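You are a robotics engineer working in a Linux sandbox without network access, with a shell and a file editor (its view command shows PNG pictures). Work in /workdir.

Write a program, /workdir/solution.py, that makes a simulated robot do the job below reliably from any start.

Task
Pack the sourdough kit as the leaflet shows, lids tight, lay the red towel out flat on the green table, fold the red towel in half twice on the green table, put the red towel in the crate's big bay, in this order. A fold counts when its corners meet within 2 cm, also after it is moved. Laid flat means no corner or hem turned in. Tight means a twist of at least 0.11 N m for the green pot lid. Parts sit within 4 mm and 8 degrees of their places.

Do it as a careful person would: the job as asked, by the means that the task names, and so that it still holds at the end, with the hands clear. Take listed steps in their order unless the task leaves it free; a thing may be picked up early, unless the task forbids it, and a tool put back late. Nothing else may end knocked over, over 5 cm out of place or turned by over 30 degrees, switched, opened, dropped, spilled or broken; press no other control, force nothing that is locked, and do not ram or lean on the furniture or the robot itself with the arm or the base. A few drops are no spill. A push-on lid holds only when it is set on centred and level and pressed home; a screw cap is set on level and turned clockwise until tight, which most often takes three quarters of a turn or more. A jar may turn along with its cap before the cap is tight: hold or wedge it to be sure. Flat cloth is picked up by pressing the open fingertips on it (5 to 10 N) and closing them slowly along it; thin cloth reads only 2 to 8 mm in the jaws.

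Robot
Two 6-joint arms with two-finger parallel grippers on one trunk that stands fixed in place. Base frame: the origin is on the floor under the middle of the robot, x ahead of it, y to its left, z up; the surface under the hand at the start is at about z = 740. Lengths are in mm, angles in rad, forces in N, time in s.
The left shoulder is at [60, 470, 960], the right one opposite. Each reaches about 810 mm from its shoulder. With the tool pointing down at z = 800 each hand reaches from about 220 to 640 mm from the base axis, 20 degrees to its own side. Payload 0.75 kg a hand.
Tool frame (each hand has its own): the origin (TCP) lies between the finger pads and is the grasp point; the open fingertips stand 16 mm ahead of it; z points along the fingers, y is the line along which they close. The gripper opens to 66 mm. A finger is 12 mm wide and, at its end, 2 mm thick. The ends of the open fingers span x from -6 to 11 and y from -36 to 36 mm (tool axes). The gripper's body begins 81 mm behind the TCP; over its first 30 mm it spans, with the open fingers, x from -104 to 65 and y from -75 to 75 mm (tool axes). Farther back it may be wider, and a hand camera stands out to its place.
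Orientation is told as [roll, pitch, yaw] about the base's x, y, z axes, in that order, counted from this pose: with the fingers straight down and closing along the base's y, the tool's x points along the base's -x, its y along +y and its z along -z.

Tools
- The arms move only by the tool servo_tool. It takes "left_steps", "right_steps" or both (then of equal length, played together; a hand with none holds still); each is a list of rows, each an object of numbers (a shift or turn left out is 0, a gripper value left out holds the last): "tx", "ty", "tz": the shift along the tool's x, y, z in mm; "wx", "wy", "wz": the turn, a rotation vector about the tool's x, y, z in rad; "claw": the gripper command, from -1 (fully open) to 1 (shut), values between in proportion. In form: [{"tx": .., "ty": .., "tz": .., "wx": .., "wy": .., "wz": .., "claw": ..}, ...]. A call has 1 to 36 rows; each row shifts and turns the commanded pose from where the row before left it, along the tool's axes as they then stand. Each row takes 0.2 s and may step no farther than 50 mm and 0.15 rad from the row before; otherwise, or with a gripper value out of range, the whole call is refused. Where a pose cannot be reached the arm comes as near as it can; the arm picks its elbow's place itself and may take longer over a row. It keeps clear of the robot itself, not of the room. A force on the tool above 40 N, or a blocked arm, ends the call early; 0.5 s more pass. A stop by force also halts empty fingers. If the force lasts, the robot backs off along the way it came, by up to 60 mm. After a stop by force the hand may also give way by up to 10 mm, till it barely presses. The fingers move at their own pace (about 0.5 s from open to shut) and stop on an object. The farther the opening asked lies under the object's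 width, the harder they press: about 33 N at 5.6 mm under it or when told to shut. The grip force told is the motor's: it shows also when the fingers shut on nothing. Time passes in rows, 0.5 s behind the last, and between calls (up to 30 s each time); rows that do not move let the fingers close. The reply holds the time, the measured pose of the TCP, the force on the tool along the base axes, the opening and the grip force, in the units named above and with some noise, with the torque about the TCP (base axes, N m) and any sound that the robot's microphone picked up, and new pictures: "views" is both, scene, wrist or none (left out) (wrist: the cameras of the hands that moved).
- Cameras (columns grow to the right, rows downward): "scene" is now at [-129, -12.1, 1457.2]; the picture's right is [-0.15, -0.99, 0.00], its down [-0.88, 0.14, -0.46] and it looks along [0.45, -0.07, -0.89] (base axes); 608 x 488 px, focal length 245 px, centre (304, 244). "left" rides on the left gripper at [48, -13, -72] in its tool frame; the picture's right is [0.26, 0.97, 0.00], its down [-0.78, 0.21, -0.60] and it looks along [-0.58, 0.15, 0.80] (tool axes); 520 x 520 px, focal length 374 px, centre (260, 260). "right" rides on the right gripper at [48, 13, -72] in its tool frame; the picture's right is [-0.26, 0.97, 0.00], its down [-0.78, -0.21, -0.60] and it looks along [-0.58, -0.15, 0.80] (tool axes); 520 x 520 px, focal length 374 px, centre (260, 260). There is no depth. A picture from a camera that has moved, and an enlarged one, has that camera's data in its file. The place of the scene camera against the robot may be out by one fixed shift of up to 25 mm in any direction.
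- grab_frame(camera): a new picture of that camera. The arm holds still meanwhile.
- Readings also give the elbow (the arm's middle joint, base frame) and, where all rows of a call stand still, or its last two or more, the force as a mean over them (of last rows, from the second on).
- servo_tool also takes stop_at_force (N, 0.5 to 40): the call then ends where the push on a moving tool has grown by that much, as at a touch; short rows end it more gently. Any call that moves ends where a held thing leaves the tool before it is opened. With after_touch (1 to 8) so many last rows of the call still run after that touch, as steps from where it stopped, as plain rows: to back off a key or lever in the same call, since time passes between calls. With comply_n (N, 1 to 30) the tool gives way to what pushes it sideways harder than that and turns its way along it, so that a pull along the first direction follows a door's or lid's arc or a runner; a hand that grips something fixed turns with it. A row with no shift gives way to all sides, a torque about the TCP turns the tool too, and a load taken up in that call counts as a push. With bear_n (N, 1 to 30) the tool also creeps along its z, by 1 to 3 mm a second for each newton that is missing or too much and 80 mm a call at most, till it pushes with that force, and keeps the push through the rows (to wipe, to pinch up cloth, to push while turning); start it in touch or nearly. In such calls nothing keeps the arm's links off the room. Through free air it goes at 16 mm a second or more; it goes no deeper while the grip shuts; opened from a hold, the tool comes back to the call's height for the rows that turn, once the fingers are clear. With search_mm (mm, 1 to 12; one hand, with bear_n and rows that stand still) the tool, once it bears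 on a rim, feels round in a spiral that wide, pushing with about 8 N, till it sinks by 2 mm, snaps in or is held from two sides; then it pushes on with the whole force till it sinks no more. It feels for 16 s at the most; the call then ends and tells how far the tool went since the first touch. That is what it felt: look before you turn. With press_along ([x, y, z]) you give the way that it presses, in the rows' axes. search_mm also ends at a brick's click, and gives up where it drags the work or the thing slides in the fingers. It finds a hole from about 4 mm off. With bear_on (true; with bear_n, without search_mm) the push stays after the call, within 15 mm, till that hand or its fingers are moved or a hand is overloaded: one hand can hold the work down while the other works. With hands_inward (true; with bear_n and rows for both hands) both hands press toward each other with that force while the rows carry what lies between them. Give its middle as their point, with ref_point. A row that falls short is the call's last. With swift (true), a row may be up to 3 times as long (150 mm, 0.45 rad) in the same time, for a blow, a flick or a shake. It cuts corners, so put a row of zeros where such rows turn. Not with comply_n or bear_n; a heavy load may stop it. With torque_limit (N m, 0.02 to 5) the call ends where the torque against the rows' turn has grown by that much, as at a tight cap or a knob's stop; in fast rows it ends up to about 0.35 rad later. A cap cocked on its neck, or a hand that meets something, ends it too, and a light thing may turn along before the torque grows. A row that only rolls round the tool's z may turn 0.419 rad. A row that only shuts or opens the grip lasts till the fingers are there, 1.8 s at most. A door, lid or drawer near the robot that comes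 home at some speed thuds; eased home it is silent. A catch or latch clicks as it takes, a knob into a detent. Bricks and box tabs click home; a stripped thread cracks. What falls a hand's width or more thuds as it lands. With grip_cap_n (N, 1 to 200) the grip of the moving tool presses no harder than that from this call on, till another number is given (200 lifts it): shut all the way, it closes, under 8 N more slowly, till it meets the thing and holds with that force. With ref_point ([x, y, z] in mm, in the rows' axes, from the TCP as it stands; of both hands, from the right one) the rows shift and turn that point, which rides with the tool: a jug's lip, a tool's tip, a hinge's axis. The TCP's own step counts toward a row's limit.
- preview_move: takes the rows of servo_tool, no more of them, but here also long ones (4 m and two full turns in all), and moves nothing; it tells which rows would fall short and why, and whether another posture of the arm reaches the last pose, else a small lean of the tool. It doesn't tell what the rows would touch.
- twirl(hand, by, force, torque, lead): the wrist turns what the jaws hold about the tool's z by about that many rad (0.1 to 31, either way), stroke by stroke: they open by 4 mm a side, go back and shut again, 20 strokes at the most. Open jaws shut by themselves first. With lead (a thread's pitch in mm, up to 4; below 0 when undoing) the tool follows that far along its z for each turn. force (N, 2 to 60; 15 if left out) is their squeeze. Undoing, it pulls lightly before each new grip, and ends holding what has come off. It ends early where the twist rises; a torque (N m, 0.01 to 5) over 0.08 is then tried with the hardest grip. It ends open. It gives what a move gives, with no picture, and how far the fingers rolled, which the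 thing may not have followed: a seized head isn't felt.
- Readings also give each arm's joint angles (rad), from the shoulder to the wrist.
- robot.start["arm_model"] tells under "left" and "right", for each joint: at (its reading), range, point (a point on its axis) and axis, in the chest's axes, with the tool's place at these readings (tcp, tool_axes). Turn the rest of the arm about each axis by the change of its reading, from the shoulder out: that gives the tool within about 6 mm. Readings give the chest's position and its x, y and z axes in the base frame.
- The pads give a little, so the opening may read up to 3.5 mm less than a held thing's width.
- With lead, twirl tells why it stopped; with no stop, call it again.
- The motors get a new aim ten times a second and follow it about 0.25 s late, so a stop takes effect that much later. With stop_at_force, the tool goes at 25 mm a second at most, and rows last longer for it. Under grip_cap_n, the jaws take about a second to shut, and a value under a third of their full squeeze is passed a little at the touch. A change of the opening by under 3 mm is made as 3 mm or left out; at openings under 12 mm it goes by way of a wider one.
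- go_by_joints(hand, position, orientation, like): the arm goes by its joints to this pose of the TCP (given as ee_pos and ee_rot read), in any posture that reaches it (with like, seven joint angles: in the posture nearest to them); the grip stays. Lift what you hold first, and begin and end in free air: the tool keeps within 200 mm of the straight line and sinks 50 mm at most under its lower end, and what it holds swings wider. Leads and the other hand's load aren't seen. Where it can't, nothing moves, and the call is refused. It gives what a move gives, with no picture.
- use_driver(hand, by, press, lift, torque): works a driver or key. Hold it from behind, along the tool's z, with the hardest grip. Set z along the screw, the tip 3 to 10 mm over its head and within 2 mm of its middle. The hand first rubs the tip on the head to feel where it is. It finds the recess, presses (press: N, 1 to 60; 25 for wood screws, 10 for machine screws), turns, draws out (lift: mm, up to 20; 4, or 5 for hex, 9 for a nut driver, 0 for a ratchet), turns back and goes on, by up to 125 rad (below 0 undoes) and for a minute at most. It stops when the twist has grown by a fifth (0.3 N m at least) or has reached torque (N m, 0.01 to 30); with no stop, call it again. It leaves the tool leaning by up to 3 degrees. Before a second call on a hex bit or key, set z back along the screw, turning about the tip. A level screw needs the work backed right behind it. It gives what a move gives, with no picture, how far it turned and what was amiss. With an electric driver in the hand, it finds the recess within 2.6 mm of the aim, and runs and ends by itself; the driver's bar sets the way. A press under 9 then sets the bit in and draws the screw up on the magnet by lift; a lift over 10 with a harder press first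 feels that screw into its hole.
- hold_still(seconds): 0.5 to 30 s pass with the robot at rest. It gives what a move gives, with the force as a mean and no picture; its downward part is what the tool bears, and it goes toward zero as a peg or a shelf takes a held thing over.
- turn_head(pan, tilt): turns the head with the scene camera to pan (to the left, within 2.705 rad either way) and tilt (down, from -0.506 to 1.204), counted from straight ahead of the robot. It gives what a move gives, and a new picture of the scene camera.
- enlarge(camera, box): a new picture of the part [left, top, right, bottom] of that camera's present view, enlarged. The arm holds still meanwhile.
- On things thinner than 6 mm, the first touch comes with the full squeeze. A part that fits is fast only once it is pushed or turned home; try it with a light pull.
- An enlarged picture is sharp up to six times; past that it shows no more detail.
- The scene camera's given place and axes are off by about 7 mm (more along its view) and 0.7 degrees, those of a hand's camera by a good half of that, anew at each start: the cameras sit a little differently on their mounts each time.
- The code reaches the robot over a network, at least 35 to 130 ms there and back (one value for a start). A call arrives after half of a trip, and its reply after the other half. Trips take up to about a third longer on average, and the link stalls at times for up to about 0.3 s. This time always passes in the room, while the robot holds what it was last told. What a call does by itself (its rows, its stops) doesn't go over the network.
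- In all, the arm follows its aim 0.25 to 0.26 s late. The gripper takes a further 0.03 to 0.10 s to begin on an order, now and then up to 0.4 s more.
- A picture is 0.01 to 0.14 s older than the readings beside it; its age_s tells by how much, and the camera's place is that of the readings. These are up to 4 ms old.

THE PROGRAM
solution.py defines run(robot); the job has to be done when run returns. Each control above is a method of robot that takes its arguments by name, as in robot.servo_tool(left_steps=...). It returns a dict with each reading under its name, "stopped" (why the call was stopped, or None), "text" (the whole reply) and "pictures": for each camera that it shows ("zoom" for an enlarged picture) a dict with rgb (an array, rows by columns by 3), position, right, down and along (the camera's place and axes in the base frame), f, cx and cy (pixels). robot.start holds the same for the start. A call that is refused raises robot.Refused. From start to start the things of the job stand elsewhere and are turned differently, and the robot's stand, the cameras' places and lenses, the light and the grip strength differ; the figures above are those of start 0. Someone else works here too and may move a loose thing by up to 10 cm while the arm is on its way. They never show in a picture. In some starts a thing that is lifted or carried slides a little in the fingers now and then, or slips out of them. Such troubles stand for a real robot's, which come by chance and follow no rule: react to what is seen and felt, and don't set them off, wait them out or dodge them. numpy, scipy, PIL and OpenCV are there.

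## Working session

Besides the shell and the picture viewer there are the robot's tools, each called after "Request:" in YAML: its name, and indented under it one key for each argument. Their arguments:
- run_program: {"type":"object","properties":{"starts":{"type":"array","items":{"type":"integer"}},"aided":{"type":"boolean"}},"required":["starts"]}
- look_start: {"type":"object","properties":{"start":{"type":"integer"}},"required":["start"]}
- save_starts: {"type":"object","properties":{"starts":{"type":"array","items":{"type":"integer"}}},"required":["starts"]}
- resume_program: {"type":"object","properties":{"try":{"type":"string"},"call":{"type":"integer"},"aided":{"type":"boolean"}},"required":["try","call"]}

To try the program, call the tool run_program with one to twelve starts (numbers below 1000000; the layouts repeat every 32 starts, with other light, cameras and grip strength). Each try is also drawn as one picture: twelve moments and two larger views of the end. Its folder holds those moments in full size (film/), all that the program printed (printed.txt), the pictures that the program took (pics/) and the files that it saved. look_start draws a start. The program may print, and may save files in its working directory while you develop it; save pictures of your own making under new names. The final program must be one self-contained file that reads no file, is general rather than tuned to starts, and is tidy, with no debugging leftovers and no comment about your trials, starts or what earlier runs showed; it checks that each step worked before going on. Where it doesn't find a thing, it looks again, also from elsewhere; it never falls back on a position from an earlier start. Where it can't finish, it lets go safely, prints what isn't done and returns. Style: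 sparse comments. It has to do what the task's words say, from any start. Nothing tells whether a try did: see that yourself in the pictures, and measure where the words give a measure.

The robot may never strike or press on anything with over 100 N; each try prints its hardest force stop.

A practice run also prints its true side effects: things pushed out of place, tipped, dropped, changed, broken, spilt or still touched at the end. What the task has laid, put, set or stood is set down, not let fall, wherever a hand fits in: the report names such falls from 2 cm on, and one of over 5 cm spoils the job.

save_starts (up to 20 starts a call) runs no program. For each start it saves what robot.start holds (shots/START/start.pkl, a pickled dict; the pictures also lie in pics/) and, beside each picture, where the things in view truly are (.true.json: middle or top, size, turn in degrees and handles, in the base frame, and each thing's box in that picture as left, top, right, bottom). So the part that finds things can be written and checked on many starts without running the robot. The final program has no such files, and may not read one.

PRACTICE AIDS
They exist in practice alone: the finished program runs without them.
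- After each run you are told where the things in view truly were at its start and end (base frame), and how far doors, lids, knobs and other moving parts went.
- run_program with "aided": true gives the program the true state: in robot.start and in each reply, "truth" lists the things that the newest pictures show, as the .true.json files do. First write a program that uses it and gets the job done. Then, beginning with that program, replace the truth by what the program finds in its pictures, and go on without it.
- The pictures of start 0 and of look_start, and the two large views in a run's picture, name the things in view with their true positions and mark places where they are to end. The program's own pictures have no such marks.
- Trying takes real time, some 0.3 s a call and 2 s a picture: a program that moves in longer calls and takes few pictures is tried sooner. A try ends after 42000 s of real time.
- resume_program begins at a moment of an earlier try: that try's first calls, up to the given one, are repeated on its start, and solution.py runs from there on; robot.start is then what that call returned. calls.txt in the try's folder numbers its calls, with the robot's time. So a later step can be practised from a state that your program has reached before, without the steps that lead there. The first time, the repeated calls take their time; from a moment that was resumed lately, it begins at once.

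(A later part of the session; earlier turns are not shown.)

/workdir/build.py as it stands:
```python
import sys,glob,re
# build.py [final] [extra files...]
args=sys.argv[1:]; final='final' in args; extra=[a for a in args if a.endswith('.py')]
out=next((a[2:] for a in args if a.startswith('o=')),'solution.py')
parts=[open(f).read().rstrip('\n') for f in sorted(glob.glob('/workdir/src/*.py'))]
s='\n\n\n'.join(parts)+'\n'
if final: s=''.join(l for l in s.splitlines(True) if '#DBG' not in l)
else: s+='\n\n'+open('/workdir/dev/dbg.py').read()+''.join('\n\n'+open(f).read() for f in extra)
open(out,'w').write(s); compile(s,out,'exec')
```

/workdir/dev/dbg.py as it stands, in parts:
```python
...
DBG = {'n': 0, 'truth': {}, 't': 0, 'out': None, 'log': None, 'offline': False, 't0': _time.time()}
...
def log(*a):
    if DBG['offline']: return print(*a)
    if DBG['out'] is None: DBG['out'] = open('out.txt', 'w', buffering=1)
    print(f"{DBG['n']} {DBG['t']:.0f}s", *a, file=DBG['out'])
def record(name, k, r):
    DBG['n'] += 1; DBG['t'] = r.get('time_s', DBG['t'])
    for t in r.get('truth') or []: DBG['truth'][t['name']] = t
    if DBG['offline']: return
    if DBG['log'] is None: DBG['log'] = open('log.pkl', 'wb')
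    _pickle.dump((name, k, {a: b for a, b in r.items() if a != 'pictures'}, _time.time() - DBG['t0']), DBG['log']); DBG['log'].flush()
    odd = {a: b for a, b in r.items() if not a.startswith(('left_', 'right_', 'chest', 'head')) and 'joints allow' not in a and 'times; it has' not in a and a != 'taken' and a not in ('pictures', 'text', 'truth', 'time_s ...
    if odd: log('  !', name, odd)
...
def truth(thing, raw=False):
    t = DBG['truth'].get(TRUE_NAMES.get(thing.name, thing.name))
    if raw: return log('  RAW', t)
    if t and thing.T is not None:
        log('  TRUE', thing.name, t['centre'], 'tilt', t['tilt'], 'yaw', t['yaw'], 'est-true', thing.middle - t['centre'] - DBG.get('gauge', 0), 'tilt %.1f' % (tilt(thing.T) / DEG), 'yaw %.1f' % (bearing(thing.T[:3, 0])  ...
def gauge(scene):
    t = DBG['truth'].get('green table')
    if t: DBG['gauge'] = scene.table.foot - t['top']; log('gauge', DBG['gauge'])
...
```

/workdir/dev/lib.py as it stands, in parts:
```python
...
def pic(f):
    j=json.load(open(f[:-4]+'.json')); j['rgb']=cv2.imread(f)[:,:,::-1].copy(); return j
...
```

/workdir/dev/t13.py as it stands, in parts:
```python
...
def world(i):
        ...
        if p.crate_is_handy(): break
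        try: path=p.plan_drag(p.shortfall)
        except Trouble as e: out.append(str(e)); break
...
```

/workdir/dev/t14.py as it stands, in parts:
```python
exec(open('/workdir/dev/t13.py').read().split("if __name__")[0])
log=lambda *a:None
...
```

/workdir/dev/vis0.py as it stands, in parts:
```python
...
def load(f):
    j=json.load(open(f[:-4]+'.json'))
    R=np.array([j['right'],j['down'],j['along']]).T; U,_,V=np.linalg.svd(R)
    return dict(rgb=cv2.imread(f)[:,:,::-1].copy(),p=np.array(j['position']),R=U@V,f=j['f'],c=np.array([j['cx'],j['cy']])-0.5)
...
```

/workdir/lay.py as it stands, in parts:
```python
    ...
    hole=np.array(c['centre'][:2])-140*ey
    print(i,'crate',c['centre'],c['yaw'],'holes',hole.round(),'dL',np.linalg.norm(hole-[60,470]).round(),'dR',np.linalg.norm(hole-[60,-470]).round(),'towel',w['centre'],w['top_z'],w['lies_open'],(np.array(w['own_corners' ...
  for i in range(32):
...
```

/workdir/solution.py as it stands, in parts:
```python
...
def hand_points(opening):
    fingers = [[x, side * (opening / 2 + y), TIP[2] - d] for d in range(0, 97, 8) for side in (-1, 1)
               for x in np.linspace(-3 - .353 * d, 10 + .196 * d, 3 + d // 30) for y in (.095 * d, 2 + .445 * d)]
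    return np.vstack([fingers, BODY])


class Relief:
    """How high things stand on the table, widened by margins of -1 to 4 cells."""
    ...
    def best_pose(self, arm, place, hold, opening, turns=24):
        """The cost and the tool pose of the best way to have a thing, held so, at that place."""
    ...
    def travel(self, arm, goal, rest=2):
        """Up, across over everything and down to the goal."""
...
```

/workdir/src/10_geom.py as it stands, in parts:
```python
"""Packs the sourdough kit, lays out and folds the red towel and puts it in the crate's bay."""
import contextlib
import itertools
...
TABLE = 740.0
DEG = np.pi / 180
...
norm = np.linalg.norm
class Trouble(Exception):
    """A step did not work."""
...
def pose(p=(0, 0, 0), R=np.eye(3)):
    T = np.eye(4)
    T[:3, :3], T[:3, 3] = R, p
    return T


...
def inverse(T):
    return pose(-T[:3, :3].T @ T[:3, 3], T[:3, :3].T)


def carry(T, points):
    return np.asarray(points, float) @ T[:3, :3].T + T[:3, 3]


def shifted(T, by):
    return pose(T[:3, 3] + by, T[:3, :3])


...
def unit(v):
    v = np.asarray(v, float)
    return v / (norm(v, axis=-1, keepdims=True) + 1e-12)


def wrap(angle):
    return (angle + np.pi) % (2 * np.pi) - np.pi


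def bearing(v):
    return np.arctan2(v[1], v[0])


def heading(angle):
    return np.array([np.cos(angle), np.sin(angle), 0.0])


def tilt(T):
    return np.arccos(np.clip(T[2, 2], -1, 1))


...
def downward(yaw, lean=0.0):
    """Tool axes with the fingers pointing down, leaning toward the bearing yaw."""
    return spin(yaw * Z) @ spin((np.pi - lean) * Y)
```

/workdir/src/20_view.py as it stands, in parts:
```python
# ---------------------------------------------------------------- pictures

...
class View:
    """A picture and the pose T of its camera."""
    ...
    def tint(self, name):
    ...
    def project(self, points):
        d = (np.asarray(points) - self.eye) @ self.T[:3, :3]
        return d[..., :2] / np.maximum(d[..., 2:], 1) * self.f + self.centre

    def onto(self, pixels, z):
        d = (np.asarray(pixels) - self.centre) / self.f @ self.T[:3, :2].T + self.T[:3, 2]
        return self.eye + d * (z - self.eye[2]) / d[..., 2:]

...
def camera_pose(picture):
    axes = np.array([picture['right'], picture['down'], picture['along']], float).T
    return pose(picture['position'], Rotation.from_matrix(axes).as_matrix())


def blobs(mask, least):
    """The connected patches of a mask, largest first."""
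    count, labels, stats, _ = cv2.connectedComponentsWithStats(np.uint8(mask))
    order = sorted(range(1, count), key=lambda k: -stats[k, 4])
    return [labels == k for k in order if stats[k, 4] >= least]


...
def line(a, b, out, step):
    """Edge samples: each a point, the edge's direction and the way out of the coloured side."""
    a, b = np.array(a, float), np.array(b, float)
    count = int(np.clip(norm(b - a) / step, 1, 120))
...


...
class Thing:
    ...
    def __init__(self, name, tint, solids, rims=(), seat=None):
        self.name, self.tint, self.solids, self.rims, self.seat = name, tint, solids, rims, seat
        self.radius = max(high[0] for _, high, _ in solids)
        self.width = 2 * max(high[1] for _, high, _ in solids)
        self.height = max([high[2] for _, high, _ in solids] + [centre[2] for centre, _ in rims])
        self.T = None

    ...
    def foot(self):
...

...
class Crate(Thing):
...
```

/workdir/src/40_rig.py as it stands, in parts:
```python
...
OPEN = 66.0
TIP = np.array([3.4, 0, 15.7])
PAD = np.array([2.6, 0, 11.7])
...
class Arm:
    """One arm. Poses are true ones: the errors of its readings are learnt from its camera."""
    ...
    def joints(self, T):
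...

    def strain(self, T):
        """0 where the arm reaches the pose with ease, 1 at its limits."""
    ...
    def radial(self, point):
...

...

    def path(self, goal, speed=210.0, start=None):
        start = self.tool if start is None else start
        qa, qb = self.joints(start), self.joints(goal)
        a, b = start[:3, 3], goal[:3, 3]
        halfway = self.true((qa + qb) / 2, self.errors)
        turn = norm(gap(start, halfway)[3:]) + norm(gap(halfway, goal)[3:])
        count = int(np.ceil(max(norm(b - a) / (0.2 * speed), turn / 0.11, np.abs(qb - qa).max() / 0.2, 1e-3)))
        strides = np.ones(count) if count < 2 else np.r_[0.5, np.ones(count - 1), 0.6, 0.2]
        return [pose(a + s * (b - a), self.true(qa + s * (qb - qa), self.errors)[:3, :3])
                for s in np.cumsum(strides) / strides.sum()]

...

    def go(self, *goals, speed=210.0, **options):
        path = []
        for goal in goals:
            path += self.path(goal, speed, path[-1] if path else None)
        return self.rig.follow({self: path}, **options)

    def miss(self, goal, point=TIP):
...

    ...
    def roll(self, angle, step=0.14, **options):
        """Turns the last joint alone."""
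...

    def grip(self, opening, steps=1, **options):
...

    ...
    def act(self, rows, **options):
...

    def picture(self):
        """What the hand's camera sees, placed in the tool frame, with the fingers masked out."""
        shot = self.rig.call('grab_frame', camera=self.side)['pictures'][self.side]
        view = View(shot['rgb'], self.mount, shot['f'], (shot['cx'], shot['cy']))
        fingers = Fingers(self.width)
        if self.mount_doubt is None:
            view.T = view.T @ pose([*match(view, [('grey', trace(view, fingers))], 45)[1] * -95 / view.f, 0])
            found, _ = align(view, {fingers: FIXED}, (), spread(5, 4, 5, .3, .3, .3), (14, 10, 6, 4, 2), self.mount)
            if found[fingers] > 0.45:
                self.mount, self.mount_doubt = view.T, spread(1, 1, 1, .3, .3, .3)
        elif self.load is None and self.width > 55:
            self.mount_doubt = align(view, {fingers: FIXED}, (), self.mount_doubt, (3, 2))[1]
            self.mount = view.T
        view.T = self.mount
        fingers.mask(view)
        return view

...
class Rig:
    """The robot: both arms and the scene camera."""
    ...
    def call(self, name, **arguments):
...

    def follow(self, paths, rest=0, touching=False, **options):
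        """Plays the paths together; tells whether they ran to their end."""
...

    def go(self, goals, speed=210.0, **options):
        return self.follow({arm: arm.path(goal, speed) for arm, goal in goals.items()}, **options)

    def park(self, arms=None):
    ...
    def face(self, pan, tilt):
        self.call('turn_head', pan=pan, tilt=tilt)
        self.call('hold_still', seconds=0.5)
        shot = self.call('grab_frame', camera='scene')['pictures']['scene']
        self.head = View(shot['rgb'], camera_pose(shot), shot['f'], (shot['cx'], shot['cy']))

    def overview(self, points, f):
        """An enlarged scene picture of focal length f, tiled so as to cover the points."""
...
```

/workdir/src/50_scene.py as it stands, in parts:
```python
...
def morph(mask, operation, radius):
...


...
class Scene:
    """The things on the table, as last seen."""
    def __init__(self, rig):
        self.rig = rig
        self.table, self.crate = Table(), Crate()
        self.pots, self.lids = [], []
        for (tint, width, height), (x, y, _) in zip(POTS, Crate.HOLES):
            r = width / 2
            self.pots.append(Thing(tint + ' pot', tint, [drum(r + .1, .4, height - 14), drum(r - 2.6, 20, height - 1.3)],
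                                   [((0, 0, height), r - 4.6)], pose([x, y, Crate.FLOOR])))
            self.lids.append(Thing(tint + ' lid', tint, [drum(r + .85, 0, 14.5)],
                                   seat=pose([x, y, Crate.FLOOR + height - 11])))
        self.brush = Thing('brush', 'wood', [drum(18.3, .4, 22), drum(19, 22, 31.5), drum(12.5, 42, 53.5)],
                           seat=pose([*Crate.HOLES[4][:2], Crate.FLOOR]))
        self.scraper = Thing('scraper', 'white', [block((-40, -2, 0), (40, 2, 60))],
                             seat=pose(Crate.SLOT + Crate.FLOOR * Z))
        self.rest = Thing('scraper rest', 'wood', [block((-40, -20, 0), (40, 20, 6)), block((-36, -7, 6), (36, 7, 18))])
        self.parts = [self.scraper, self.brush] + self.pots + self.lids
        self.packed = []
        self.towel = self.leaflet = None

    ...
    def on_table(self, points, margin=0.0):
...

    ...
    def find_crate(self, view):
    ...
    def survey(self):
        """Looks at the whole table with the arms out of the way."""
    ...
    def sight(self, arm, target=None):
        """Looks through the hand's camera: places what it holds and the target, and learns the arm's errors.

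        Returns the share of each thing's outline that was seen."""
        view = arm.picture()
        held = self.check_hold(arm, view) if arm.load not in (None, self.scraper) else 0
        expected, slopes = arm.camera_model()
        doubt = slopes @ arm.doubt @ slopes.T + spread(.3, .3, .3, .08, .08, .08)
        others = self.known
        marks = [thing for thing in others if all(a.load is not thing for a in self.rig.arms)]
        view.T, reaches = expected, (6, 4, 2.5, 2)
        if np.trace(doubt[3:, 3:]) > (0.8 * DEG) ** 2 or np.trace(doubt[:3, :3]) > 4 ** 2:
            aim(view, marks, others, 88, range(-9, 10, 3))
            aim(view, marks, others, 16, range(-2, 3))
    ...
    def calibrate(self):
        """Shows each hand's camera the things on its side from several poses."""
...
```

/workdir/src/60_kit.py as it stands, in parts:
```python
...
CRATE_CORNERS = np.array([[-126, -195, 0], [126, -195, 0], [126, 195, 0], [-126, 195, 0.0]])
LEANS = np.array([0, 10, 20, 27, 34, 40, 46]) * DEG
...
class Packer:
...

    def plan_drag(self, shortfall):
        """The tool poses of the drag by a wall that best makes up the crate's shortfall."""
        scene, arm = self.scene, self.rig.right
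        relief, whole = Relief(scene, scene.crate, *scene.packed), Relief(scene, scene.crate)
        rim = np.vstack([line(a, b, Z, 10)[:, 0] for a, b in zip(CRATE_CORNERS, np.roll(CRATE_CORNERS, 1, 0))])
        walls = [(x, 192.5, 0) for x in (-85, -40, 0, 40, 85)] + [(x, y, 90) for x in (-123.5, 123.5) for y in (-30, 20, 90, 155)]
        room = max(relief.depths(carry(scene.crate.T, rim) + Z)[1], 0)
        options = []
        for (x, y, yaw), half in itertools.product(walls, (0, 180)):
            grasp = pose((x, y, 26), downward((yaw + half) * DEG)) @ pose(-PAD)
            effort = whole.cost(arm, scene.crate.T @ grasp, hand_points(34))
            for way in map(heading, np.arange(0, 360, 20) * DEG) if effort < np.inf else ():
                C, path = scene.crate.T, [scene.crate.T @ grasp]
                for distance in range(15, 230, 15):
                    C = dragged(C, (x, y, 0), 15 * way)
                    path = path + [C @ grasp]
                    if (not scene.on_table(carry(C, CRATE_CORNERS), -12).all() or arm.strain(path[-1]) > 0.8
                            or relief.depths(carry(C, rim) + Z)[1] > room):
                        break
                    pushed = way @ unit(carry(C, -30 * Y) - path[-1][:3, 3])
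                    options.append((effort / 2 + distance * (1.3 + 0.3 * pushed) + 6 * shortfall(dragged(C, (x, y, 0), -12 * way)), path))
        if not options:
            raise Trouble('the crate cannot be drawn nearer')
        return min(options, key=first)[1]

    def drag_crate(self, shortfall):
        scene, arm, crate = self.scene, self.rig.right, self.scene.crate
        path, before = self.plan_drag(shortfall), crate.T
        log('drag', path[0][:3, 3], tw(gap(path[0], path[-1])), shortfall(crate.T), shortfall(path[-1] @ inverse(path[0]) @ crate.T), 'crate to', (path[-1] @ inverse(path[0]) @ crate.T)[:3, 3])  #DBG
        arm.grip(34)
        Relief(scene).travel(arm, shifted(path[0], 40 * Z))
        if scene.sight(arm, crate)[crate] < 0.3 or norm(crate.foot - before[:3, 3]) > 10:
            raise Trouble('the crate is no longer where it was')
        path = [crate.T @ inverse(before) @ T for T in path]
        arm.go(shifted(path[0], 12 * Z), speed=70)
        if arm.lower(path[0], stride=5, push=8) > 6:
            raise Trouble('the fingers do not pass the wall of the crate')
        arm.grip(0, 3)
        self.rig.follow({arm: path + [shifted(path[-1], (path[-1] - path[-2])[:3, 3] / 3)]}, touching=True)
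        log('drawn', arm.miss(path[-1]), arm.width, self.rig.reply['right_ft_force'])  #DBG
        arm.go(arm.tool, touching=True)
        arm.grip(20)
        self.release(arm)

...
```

View /workdir/v/a.png

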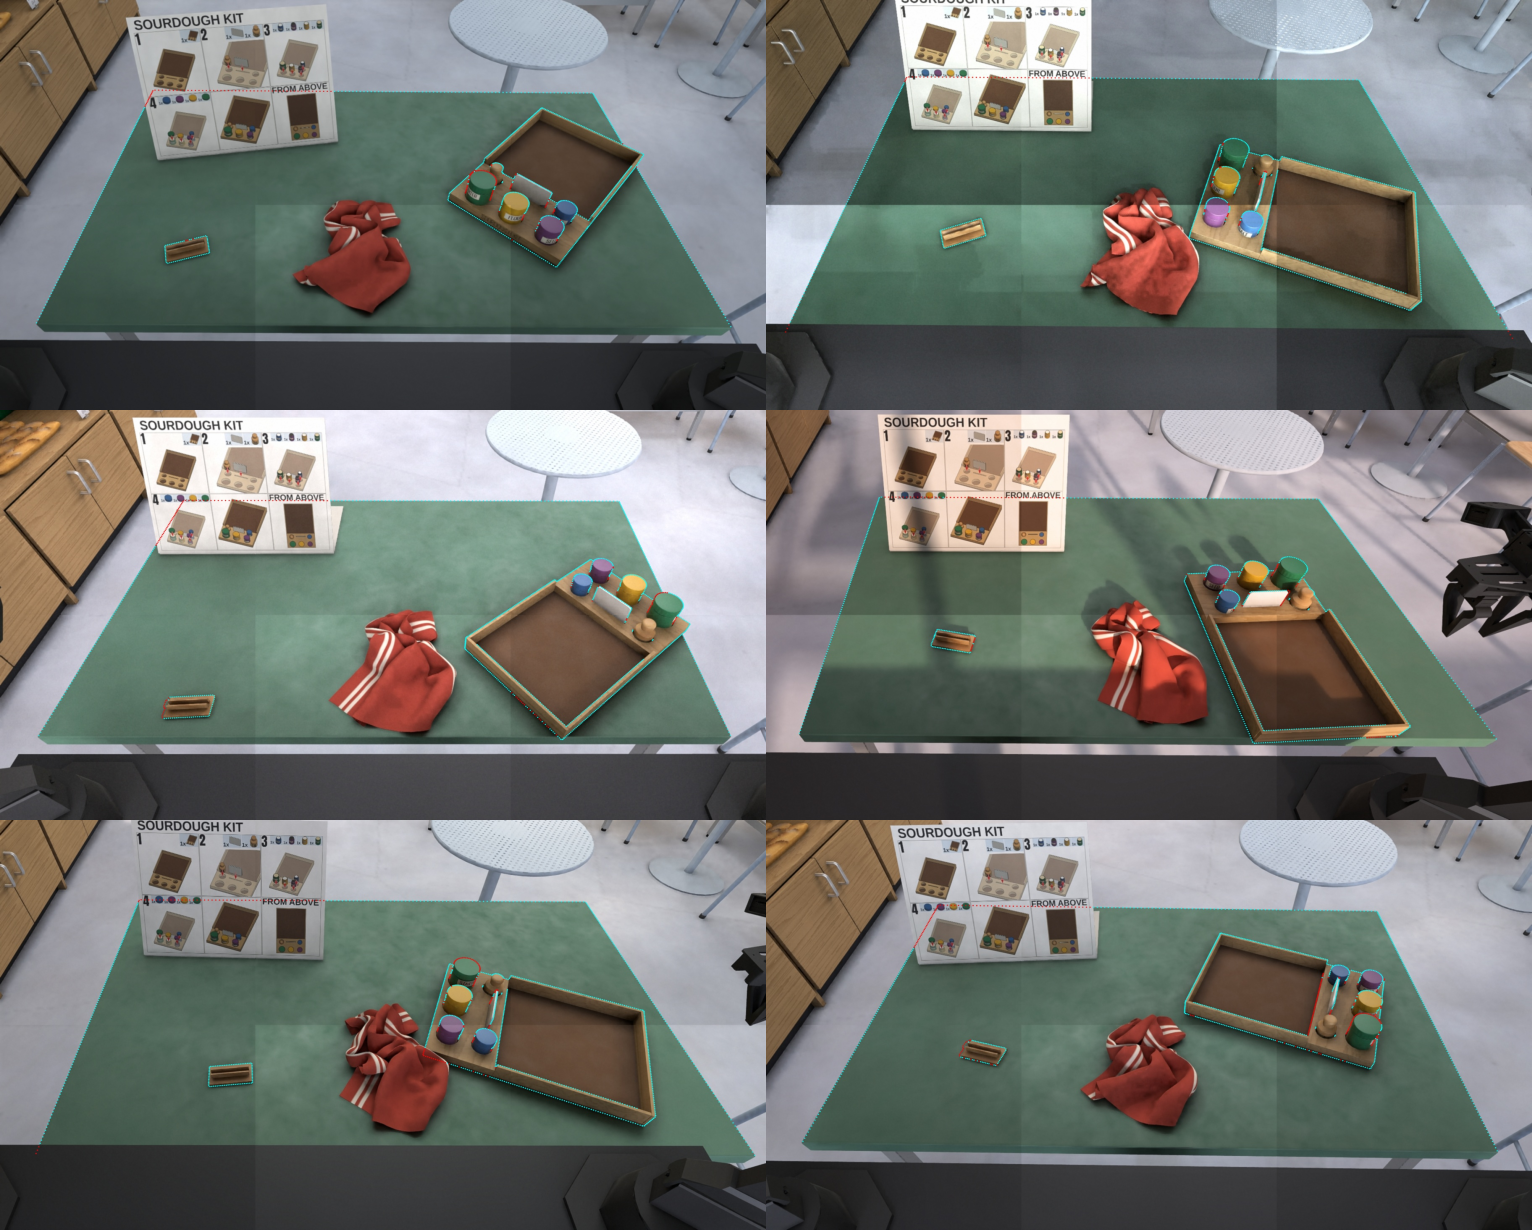

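```bash
cd /workdir && python3 - <<'E'
import re
def sub(f,a,b,n=1):
    s=open(f).read(); assert a in s,(f,a); open(f,'w').write(s.replace(a,b,n))
# synchronised two-arm moves
sub('src/40_rig.py','''    def path(self, goal, speed=210.0, start=None):
        start = self.tool if start is None else start
''','''    def path(self, goal, speed=210.0, start=None, least=1):
        start = self.tool if start is None else start
''')
sub('src/40_rig.py',"np.abs(qb - qa).max() / 0.2, 1e-3)))","np.abs(qb - qa).max() / 0.2, least)))")
sub('src/40_rig.py','''    def go(self, *goals, speed=210.0, **options):
        path = []
        for goal in goals:
            path += self.path(goal, speed, path[-1] if path else None)
        return self.rig.follow({self: path}, **options)
''','''    def go(self, *goals, **options):
        return self.rig.go(*[{self: goal} for goal in goals], **options)
''')
sub('src/40_rig.py','''    def go(self, goals, speed=210.0, **options):
        return self.follow({arm: arm.path(goal, speed) for arm, goal in goals.items()}, **options)
''','''    def go(self, *legs, speed=210.0, **options):
        """Moves the arms in step through the legs, each of which gives a pose for every arm that moves."""
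        paths = {arm: [arm.tool] for arm in legs[0]}
        for leg in legs:
            count = max(len(arm.path(goal, speed, paths[arm][-1])) for arm, goal in leg.items())
            for arm, goal in leg.items():
                paths[arm] += arm.path(goal, speed, paths[arm][-1], max(count - 2, 1))
        return self.follow({arm: path[1:] for arm, path in paths.items()}, **options)
''')
sub('src/20_view.py','''        self.radius = max(high[0] for _, high, _ in solids)
''','''        self.is_round = solids[0][2]
        self.radius = max(high[0] for _, high, _ in solids)
''')
sub('src/50_scene.py',"if arm.load not in (None, self.scraper) else 0","if arm.load and arm.load.is_round else 0")
sub('src/50_scene.py','''        self.parts = [self.scraper''','''        self.rest.width = 14
        self.parts = [self.scraper''')
sub('src/60_kit.py',"not scene.on_table(carry(C, CRATE_CORNERS), -12).all()","not scene.on_table(carry(C, CRATE_CORNERS), (-12, -overhang)).all()")
sub('src/60_kit.py',"def plan_drag(self, shortfall):","def plan_drag(self, shortfall, overhang):")
sub('src/60_kit.py',"def drag_crate(self, shortfall):","def drag_crate(self, shortfall, overhang=12):")
sub('src/60_kit.py',"self.plan_drag(shortfall), crate.T","self.plan_drag(shortfall, overhang), crate.T")
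sub('dev/t13.py',"p.plan_drag(p.shortfall)","p.plan_drag(p.shortfall,12)")
sub('dev/dbg.py',"and a != 'taken'","and a != 'taken' and not a.startswith(('stops so', 'stopped in'))")
E
cat >> dev/dbg.py <<'E'
def snap(rig, tag, cams=()):
    if DBG['offline']: return
    u = rig.head.project(np.array([470, 60, 830.]))
    rgb = rig.call('enlarge', camera='scene', box=[u[0] - 115, u[1] - 92, u[0] + 115, u[1] + 92])['pictures']['zoom']['rgb']
    cv2.imwrite(f"s{DBG['n']:04d}_{tag}.jpg", np.asarray(rgb)[..., ::-1])
    cloth(tag)
    for c in cams:
        cv2.imwrite(f"s{DBG['n']:04d}_{tag}_{c}.jpg", np.asarray(rig.call('grab_frame', camera=c)['pictures'][c]['rgb'])[..., ::-1])
def cloth(tag=''):
    t = DBG['truth'].get('red towel')
    if t: log('  CLOTH', tag, np.int32(t['own_corners']).tolist(), t['lies_open'], t['top_z'], {k: v for k, v in t.items() if k not in ('name', 'centre', 'corners', 'own_corners', 'lies_open', 'top_z', 'box')})
def show_outline(view, o):
    if DBG['offline']: return
    I = np.uint8(view.rgb[..., ::-1]).copy()
    for p in view.project(o.points[::3]): cv2.circle(I, tuple(map(int, p)), 1, (255, 255, 0), -1)
    for t in o.tips:
        a, b = view.project(np.array([t.point, t.point + 25 * t.out]))
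        cv2.line(I, tuple(map(int, a)), tuple(map(int, b)), (0, 255, 255), 2); cv2.putText(I, '%.0f' % (t.angle / DEG), tuple(map(int, b)), 0, .7, (0, 255, 255), 2)
    x = int(np.clip(view.project(o.points).mean(0)[0] - 330, 0, I.shape[1] - 660))
    cv2.imwrite(f"s{DBG['n']:04d}_look.jpg", I[:, x:x + 660])
    log('  look', 'area %.3f' % (o.area / 120000), [(np.int32(t.point[:2]).tolist(), int(t.angle / DEG)) for t in o.tips]); cloth()
def checkpoint(scene, tag, **more):
    rig = scene.rig
    st = dict(arms=[{k: v for k, v in vars(a).items() if k not in ('rig', 'load')} for a in rig.arms], head=(rig.head.T, rig.head.f, rig.head.centre + .5, rig.head.size),
              things={t.name: t.T for t in [scene.table, scene.crate, scene.rest] + scene.parts}, packed=[t.name for t in scene.packed], towel=scene.towel, leaflet=scene.leaflet, more=more, gauge=DBG.get('gauge', 0))
    _pickle.dump(st, open(f"ck_{DBG['n']:04d}_{tag}.pkl", 'wb')); log('CHECKPOINT', tag)
def restore(robot):
    import base64, zlib
    st = _pickle.loads(zlib.decompress(base64.b64decode(STATE)))
    rig = Rig.__new__(Rig); rig.robot, rig.reply, rig.sounds = robot, robot.start, ''
    rig.arms = rig.left, rig.right = Arm.__new__(Arm), Arm.__new__(Arm)
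    for a, d in zip(rig.arms, st['arms']): vars(a).update(d, rig=rig, load=None)
    T, f, c, size = st['head']; rig.head = View(np.zeros((size[1], size[0], 3)), T, f, c)
    rig.call('hold_still', seconds=0.5)
    s = Scene(rig)
    for t in [s.table, s.crate, s.rest] + s.parts: t.T = st['things'][t.name]
    s.packed = [t for t in s.parts if t.name in st['packed']]; s.towel, s.leaflet = st['towel'], st['leaflet']; DBG['gauge'] = st['gauge']
    return rig, s, st['more']
E
cat > ck.py <<'E'
import sys,zlib,base64
open('/workdir/dev/state.py','w').write('STATE = %r\n'%base64.b64encode(zlib.compress(open(sys.argv[1],'rb').read())))
E
cat > strip.py <<'E'
import sys,cv2,numpy as np,os
# strip.py cols width files...
cols,w=int(sys.argv[1]),int(sys.argv[2]); h=int(w*.78); T=[]
for f in sys.argv[3:]:
    I=cv2.imread(f); k=min(w/I.shape[1],h/I.shape[0]); I=cv2.resize(I,None,fx=k,fy=k,interpolation=cv2.INTER_AREA)[:h,:w]
    I=cv2.copyMakeBorder(I,0,h-I.shape[0],0,w-I.shape[1],0); cv2.putText(I,f.split('start')[-1][:-4].replace('/s0',' '),(2,12),0,.42,(255,255,255),1); T.append(I)
T+=[0*T[0]]*(-len(T)%cols)
cv2.imwrite('/workdir/v/a.png',np.vstack([np.hstack(T[i:i+cols]) for i in range(0,len(T),cols)]))
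E
cat > src/70_towel.py <<'E'
# ---------------------------------------------------------------- the towel

LONG, SHORT = 400.0, 300.0
GAPE = 40.0
Tip = collections.namedtuple('Tip', 'point out angle')


class Outline:
    """The towel's outline in a scene picture, cast on the table, and its pointed places."""

    def __init__(self, view, z=TABLE + 2):
        red = morph(view.tint('red') > 0.5, cv2.MORPH_OPEN, 1)
        pale = (view.tint('table') < 0.3) & (view.rgb[..., 1] > 0.9 * np.median(view.rgb[..., 1]))
        patches = blobs(morph(red | pale & morph(red, cv2.MORPH_CLOSE, 14), cv2.MORPH_CLOSE, 4), 3000)
        if not patches:
            raise Trouble('the towel is not in view')
        pixels = max(cv2.findContours(np.uint8(patches[0]), cv2.RETR_EXTERNAL, cv2.CHAIN_APPROX_NONE)[0], key=len)
        points = ndimage.gaussian_filter1d(view.onto(pixels[:, 0], z), 1.5, axis=0, mode='wrap')
        run = np.r_[0, np.cumsum(norm(np.diff(points, axis=0), axis=1))]
        self.points = np.stack([np.interp(np.arange(0, run[-1], 2.0), run, column) for column in points.T], 1)
        self.area = cv2.contourArea(np.float32(self.points[:, :2]))
        before, after = (unit(np.roll(self.points, 18 * way, 0) - np.roll(self.points, 3 * way, 0)) for way in (1, -1))
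        angles = np.arctan2(np.cross(after, before)[:, 2], (before * after).sum(1)) % (2 * np.pi)
        bulge = self.points - ndimage.gaussian_filter1d(self.points, 8, axis=0, mode='wrap')
        height = norm(bulge, axis=1) * (angles < 140 * DEG)
        peaks = (height > 2) & (height == ndimage.maximum_filter1d(height, 25, mode='wrap'))
        self.tips = [Tip(self.points[k], -unit(before[k] + after[k]), angles[k]) for k in np.flatnonzero(peaks)]
        show_outline(view, self)  #DBG

    def extreme(self, way):
        """The tip that sticks out farthest that way."""
        point = self.points[(self.points @ way).argmax()]
        close = self.points[norm(self.points - point, axis=1) < 45]
        return min([tip for tip in self.tips if norm(tip.point - point) < 25]
                   + [Tip(point, unit(point - close.mean(0)), np.pi)], key=lambda tip: tip.angle)

    def corners(self):
        """Those of the smallest rectangle around it."""
        box = cv2.boxPoints(cv2.minAreaRect(np.float32(self.points[:, :2])))
        return np.c_[box, self.points[:4, 2]]


def reaching(arm, point, yaw, least=0):
    """The tool pose with the fingertips at the point, leaning toward the bearing yaw as little as it can."""
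    options = []
    for lean in range(least, 85, 3):
        R = downward(yaw, lean * DEG)
        T = pose(point - R @ TIP, R)
        options.append((max(arm.strain(T), 0.6), T))
    return min(options, key=first)[1]


class Folder:
    """Works in a lane of the table between the crate and the table's left end."""

    def __init__(self, rig, scene):
        self.rig, self.scene = rig, scene
        self.origin = np.array([max(scene.table.foot[0] - 320, 290),
                                max(carry(scene.crate.T, CRATE_CORNERS)[:, 1].max() + 245, 30), TABLE])
        self.yaws = {}  # of the hands that hold the towel

    def look(self):
        return Outline(self.rig.overview(self.origin + [[-50, -400, 0], [-50, 400, 0], [480, 0, 0]], 1040))

    def move(self, *legs, speed=210.0, least=0, rest=0):
        """Takes the fingertips that hold the towel through points of the lane."""
        legs = [{arm: reaching(arm, self.origin + point, self.yaws[arm], least) for arm, point in leg.items()} for leg in legs]
        arrived = self.rig.go(*legs, speed=speed, rest=rest, touching=len(legs[0]) > 1)
        log('  moved', arrived, [(arm.side, arm.miss(T), arm.width, int(180 - tilt(T) / DEG), self.rig.reply[arm.side + '_ft_force']) for arm, T in legs[-1].items()])  #DBG
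        if any(arm.width < 0.8 for arm in self.yaws):
            raise Trouble('the towel slipped out of the fingers')

    def both(self, x, half, z):
        return {arm: (x, arm.sign * half, z) for arm in self.rig.arms}

    def place(self, arm):
        return carry(arm.tool, TIP) - self.origin

    def pinching(self, arm, point, yaw):
        """The cost, the yaw and the tool pose of the best pinch at the point that closes about square to the yaw."""
        relief, options = Relief(self.scene, 'towel'), []
        for half, off in itertools.product((0, 180), range(-60, 61, 10)):
            turned = yaw + (half + off) * DEG
            T = reaching(arm, point * (1, 1, 0) + (TABLE + 2) * Z, turned)
            options.append((relief.cost(arm, T, hand_points(GAPE)) / 3 + abs(off) + (180 - tilt(T) / DEG) / 2
                            + 15 * abs(wrap(turned - arm.radial(point))), turned, T))
        return min(options, key=first)

    def pinch(self, arm, point, yaw, gape=GAPE, force=7):
        cost, yaw, T = self.pinching(arm, point, yaw)
        if cost == np.inf:
            raise Trouble('the towel cannot be reached')
        arm.grip(gape)
        Relief(self.scene, 'towel').travel(arm, shifted(T, 45 * Z), 1)
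        arm.go(shifted(T, 3 * Z), speed=60, touching=True)
        rows = [{}] * 4 + [{'claw': float(1 - 2 * opening / OPEN)} for opening in np.linspace(gape, 0, 9)]
        arm.act(rows, bear_n=force, press_along=(-T[2, :3]).tolist())
        log('pinch', arm.side, point, 'yaw %.0f lean %.0f' % (wrap(yaw) / DEG, 180 - tilt(T) / DEG), arm.miss(T), arm.width, self.rig.reply[arm.side + '_ft_force'])  #DBG
        arm.go(shifted(T, 15 * Z), speed=60)
        log('  lifted', arm.miss(T), arm.width)  #DBG
        if arm.width < 0.8:
            raise Trouble('the fingers missed the towel')
        self.yaws[arm] = yaw

    def pinch_tip(self, arm, tip):
        self.pinch(arm, tip.point - 22 * tip.out, bearing(tip.out))

    def let_go(self, arms):
        for arm in arms:
            self.yaws.pop(arm, None)
        self.rig.call('servo_tool', **{arm.side + '_steps': [{'claw': claw} for claw in (0.4, 0.0, -0.5)] for arm in arms})
        self.rig.go({arm: arm.tool @ pose(-50 * Z) for arm in arms}, speed=100)
        self.rig.park(arms)

    def trail(self, arm):
        """Lets the towel hang from one hand and lays its lowest part toward the robot; returns that tip."""
        y = 40 + 30 * arm.sign - self.origin[1]
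        self.yaws[arm] = arm.radial(self.origin + (150, y, 0))
        self.move({arm: self.place(arm) + 150 * Z}, {arm: (50, y, 540)}, rest=4)
        snap(self.rig, 'hang')  #DBG
        eye, hand = self.rig.head.eye, carry(arm.tool, TIP)
        shadow = self.look().extreme(-X).point
        clear = np.clip((eye[2] - TABLE) * (shadow[0] - hand[0]) / (shadow[0] - eye[0]), 40, 300)
        log('clear', clear)  #DBG
        self.move({arm: (20, y, 580 - clear)}, {arm: (270, y, max(340 - clear, 40))}, speed=150, rest=2)
        return self.look().extreme(-X)

    def spread_out(self, way, half):
        """Lifts the towel by two corners and lays it down, trailing away from them (1) or toward the robot (-1)."""
        begin, end = (SHORT + 10, 15) if way > 0 else (-20, SHORT - 15)
        self.move({arm: self.place(arm) * (1, 1, 0) + 150 * Z for arm in self.rig.arms}, self.both(150, half, 340),
                  self.both(begin, half, 310), rest=3)
        snap(self.rig, 'stretch')  #DBG
        self.move(self.both(end + 10 * way, half, 25), self.both(end, half, 10), speed=130)

    def untangle(self):
        """Finds two opposite corners as the lowest points of the hanging towel, and from them a long side."""
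        left, right = self.rig.arms
        outline = self.look()
        tips = outline.tips + [outline.extreme(way) for way in (X, Y, -X, -Y)]
        _, arm, tip = min(((self.pinching(arm, tip.point, bearing(tip.out))[0] / 3 + tip.angle / DEG - 0.3 * tip.point[1], arm, tip)
                           for arm in self.rig.arms for tip in tips), key=first)
        self.pinch_tip(arm, tip)
        for last in (False, True):
            other = right if arm is left else left
            self.pinch_tip(other, self.trail(arm))
            snap(self.rig, 'pinch', [other.side])  #DBG
            if not last:
                self.let_go([arm])
            arm = other
        self.yaws = {arm: -arm.sign * 50 * DEG for arm in self.rig.arms}
        self.move(self.both(150, 218, 330), self.both(270, 218, 290), rest=3)
        snap(self.rig, 'diag')  #DBG
        self.move(self.both(5, 218, 20), speed=130)
        outline = self.look()
        tips = {arm: outline.extreme(heading(arm.sign * 14 * DEG)) for arm in self.rig.arms}
        arm = min(tips, key=lambda arm: abs(tips[arm].angle / DEG - 90) - tips[arm].point[0] - 10 * arm.sign)
        self.let_go([arm])
        self.pinch_tip(arm, self.look().extreme(heading(arm.sign * 14 * DEG)))
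        self.yaws = {arm: 0.0 for arm in self.rig.arms}
        self.spread_out(-1, LONG / 2 - 24)
        snap(self.rig, 'laid')  #DBG
        self.let_go(self.rig.arms)

    def long_sides(self, outline):
        """The pairs of true corners (left, right) that a long side joins."""
        square = [tip for tip in outline.tips if 50 * DEG < tip.angle < 108 * DEG]
        return [(a, b) for a, b in itertools.permutations(square, 2)
                if a.point[1] > b.point[1] + 200 and 0.82 * LONG < norm(a.point - b.point) < 1.04 * LONG and a.out @ b.out > -0.6]

    def relay(self, a, b):
        way = -np.sign((a.out + b.out)[0])
        for arm, tip in zip(self.rig.arms, (a, b)):
            self.pinch_tip(arm, tip)
        snap(self.rig, 'pinched', ['right'])  #DBG
        self.spread_out(way, LONG / 2 - 24)
        snap(self.rig, 'laid')  #DBG
        self.let_go(self.rig.arms)
E
sed -i 's/^import contextlib/import collections\nimport contextlib/' src/10_geom.py
cat > dev/x3.py <<'E'
def dump(rig, s):
    for part in s.parts + [s.rest]:
        if part.T is None or part.foot[1] > 430: continue
        relief = Relief(s, part); opening = min(part.width + 24, OPEN); best = (np.inf, None, None)
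        for arm in rig.arms:
            for lean in LEANS:
                R = downward(0, lean); hold = inverse(pose(max(part.height - 18, 9 if part.is_round else 13) * Z - R @ PAD, R))
                c, T = relief.best_pose(arm, part.T, hold, opening, 24 if part.is_round else 2)
                best = min(best, (c + 40 * lean, arm, T), key=first)
        c, arm, T = best
        if T is None: log('cannot dump', part.name); continue
        rig.park([a for a in rig.arms if a is not arm])
        arm.grip(opening)
        try:
            Relief(s).travel(arm, shifted(T, 40 * Z), 0); arm.go(T, speed=90); arm.grip(0)
            part.T = None
            P = np.array([380, s.table.foot[1] + arm.sign * 680, 850])
            arm.go(shifted(T, 90 * Z), pose(P, downward(arm.radial(P))), speed=240); arm.grip(OPEN)
        except Trouble as e: log('dump', e)
    rig.park()
def crowding(C): return max(carry(C, CRATE_CORNERS)[:, 1].max() + 165, 0) + max(norm((carry(C, Crate.BAY) - (60, -470, 0))[:2]) - 590, 0)
def prepare(robot):
    rig = Rig(robot); s = Scene(rig)
    s.survey(); gauge(s)
    s.calibrate()
    p = Packer(rig, s)
    dump(rig, s)
    for _ in range(3):
        if crowding(s.crate.T) < 35: break
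        try: p.drag_crate(crowding, 85)
        except Trouble as e: log('TROUBLE', e); p.let_go()
        rig.park(); s.find_crate(s.overview()); truth(s.crate)
    checkpoint(s, 'clear')
    return rig, s
def run(robot):
    rig, s = prepare(robot)
    f = Folder(rig, s); log('origin', f.origin)
    for k in range(3):
        try:
            sides = f.long_sides(f.look())
            if sides: f.relay(*min(sides, key=lambda ab: ab[0].point[0] + ab[1].point[0]))
            elif k < 2: f.untangle()
            checkpoint(s, 'laid')
            if sides: break
        except Trouble as e:
            log('TROUBLE', e); f.let_go(rig.arms)
    f.look()
E
python3 build.py dev/x3.py && cp solution.py runs/015.py && cat > dev/t17.py <<'E'
exec(open('/workdir/dev/t13.py').read().split("if __name__")[0])
exec(open('/workdir/dev/x3.py').read())
for i in map(int,sys.argv[1:]):
    rig,s,p=world(i)
    fs=sorted(glob.glob(f'runs/014_start{i}/pics/*_zoom.png'))[-6:]
    P=[pic(f) for f in fs]
    v=View(np.vstack([np.hstack([q['rgb'] for q in P[k:k+3]]) for k in (0,3)]),camera_pose(P[0]),P[0]['f'],(P[0]['cx'],P[0]['cy']))
    t0=time.time(); o=Outline(v); print(i,time.time()-t0,o.area,[(t.point[:2].round(),int(t.angle/DEG),int(bearing(t.out)/DEG)) for t in o.tips])
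    f=Folder(rig,s); t0=time.time(); print(f.pinching(rig.left,o.tips[0].point,bearing(o.tips[0].out))[:2],time.time()-t0)
    for arm in rig.arms:
        P=np.array([f.origin[0]+50,40+30*arm.sign,TABLE+540]); T=reaching(arm,P,arm.radial(P+100*X)); print(arm.strain(T),180-tilt(T)/DEG,arm.joints(T))
E
python3 dev/t17.py 0 10 11 25
```

```text
0 0.1486811637878418 39724.106361145066 [(array([587.,  25.]), 122, 20), (array([538.,  56.]), 139, 84), (array([390., 112.]), 71, 91), (array([308., -38.]), 116, -166), (array([ 398., -114.]), 139, -99), (array([478., -93.]), 138, -48), (array([ 524., -104.]), 89, -110), (array([576., -87.]), 112, -44)]
(np.float64(inf), np.float64(-0.6928877194573146)) 0.030916690826416016
0.5586782842220487 45.0 [-1.03  0.16  0.73  0.15  1.48 -0.17]
0.47988579811960785 57.000000000000014 [ 1.11  0.23  0.77 -0.19  1.16  0.19]
10 0.13396620750427246 44043.02754499148 [(array([503., 135.]), 112, 71), (array([327., 187.]), 90, 99), (array([267.,   3.]), 121, -146), (array([545.,  -1.]), 90, -39)]
(np.float64(19.472808851523975), np.float64(4.388238256297413)) 0.05826377868652344
0.5586782842220487 45.0 [-1.03  0.16  0.73  0.15  1.48 -0.17]
0.47988579811960785 57.000000000000014 [ 1.11  0.23  0.77 -0.19  1.16  0.19]
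11 0.13070416450500488 39398.155225883056 [(array([591.,  73.]), 139, 38), (array([546., 110.]), 122, 75), (array([376., 145.]), 56, 125), (array([324., -19.]), 122, -151), (array([609.,   8.]), 122, -15)]
(np.float64(inf), np.float64(-0.373798056066428)) 0.03357553482055664
0.3524840463751161 51.0 [-0.96  0.14  0.82  0.16  1.3  -0.17]
0.5483198946785762 59.999999999999986 [ 1.04  0.28  0.73 -0.19  1.1   0.18]
25 0.13177776336669922 37638.70955959178 [(array([502., 114.]), 136, 66), (array([369., 158.]), 78, 92), (array([292., -19.]), 108, -149), (array([421., -55.]), 133, -67), (array([505., -44.]), 95, -95), (array([550., -12.]), 129, -35)]
(np.float64(49.17600491517604), np.float64(4.472439572139751)) 0.05678987503051758
0.5586782842220487 45.0 [-1.03  0.16  0.73  0.15  1.48 -0.17]
0.47988579811960785 57.000000000000014 [ 1.11  0.23  0.77 -0.19  1.16  0.19]
```

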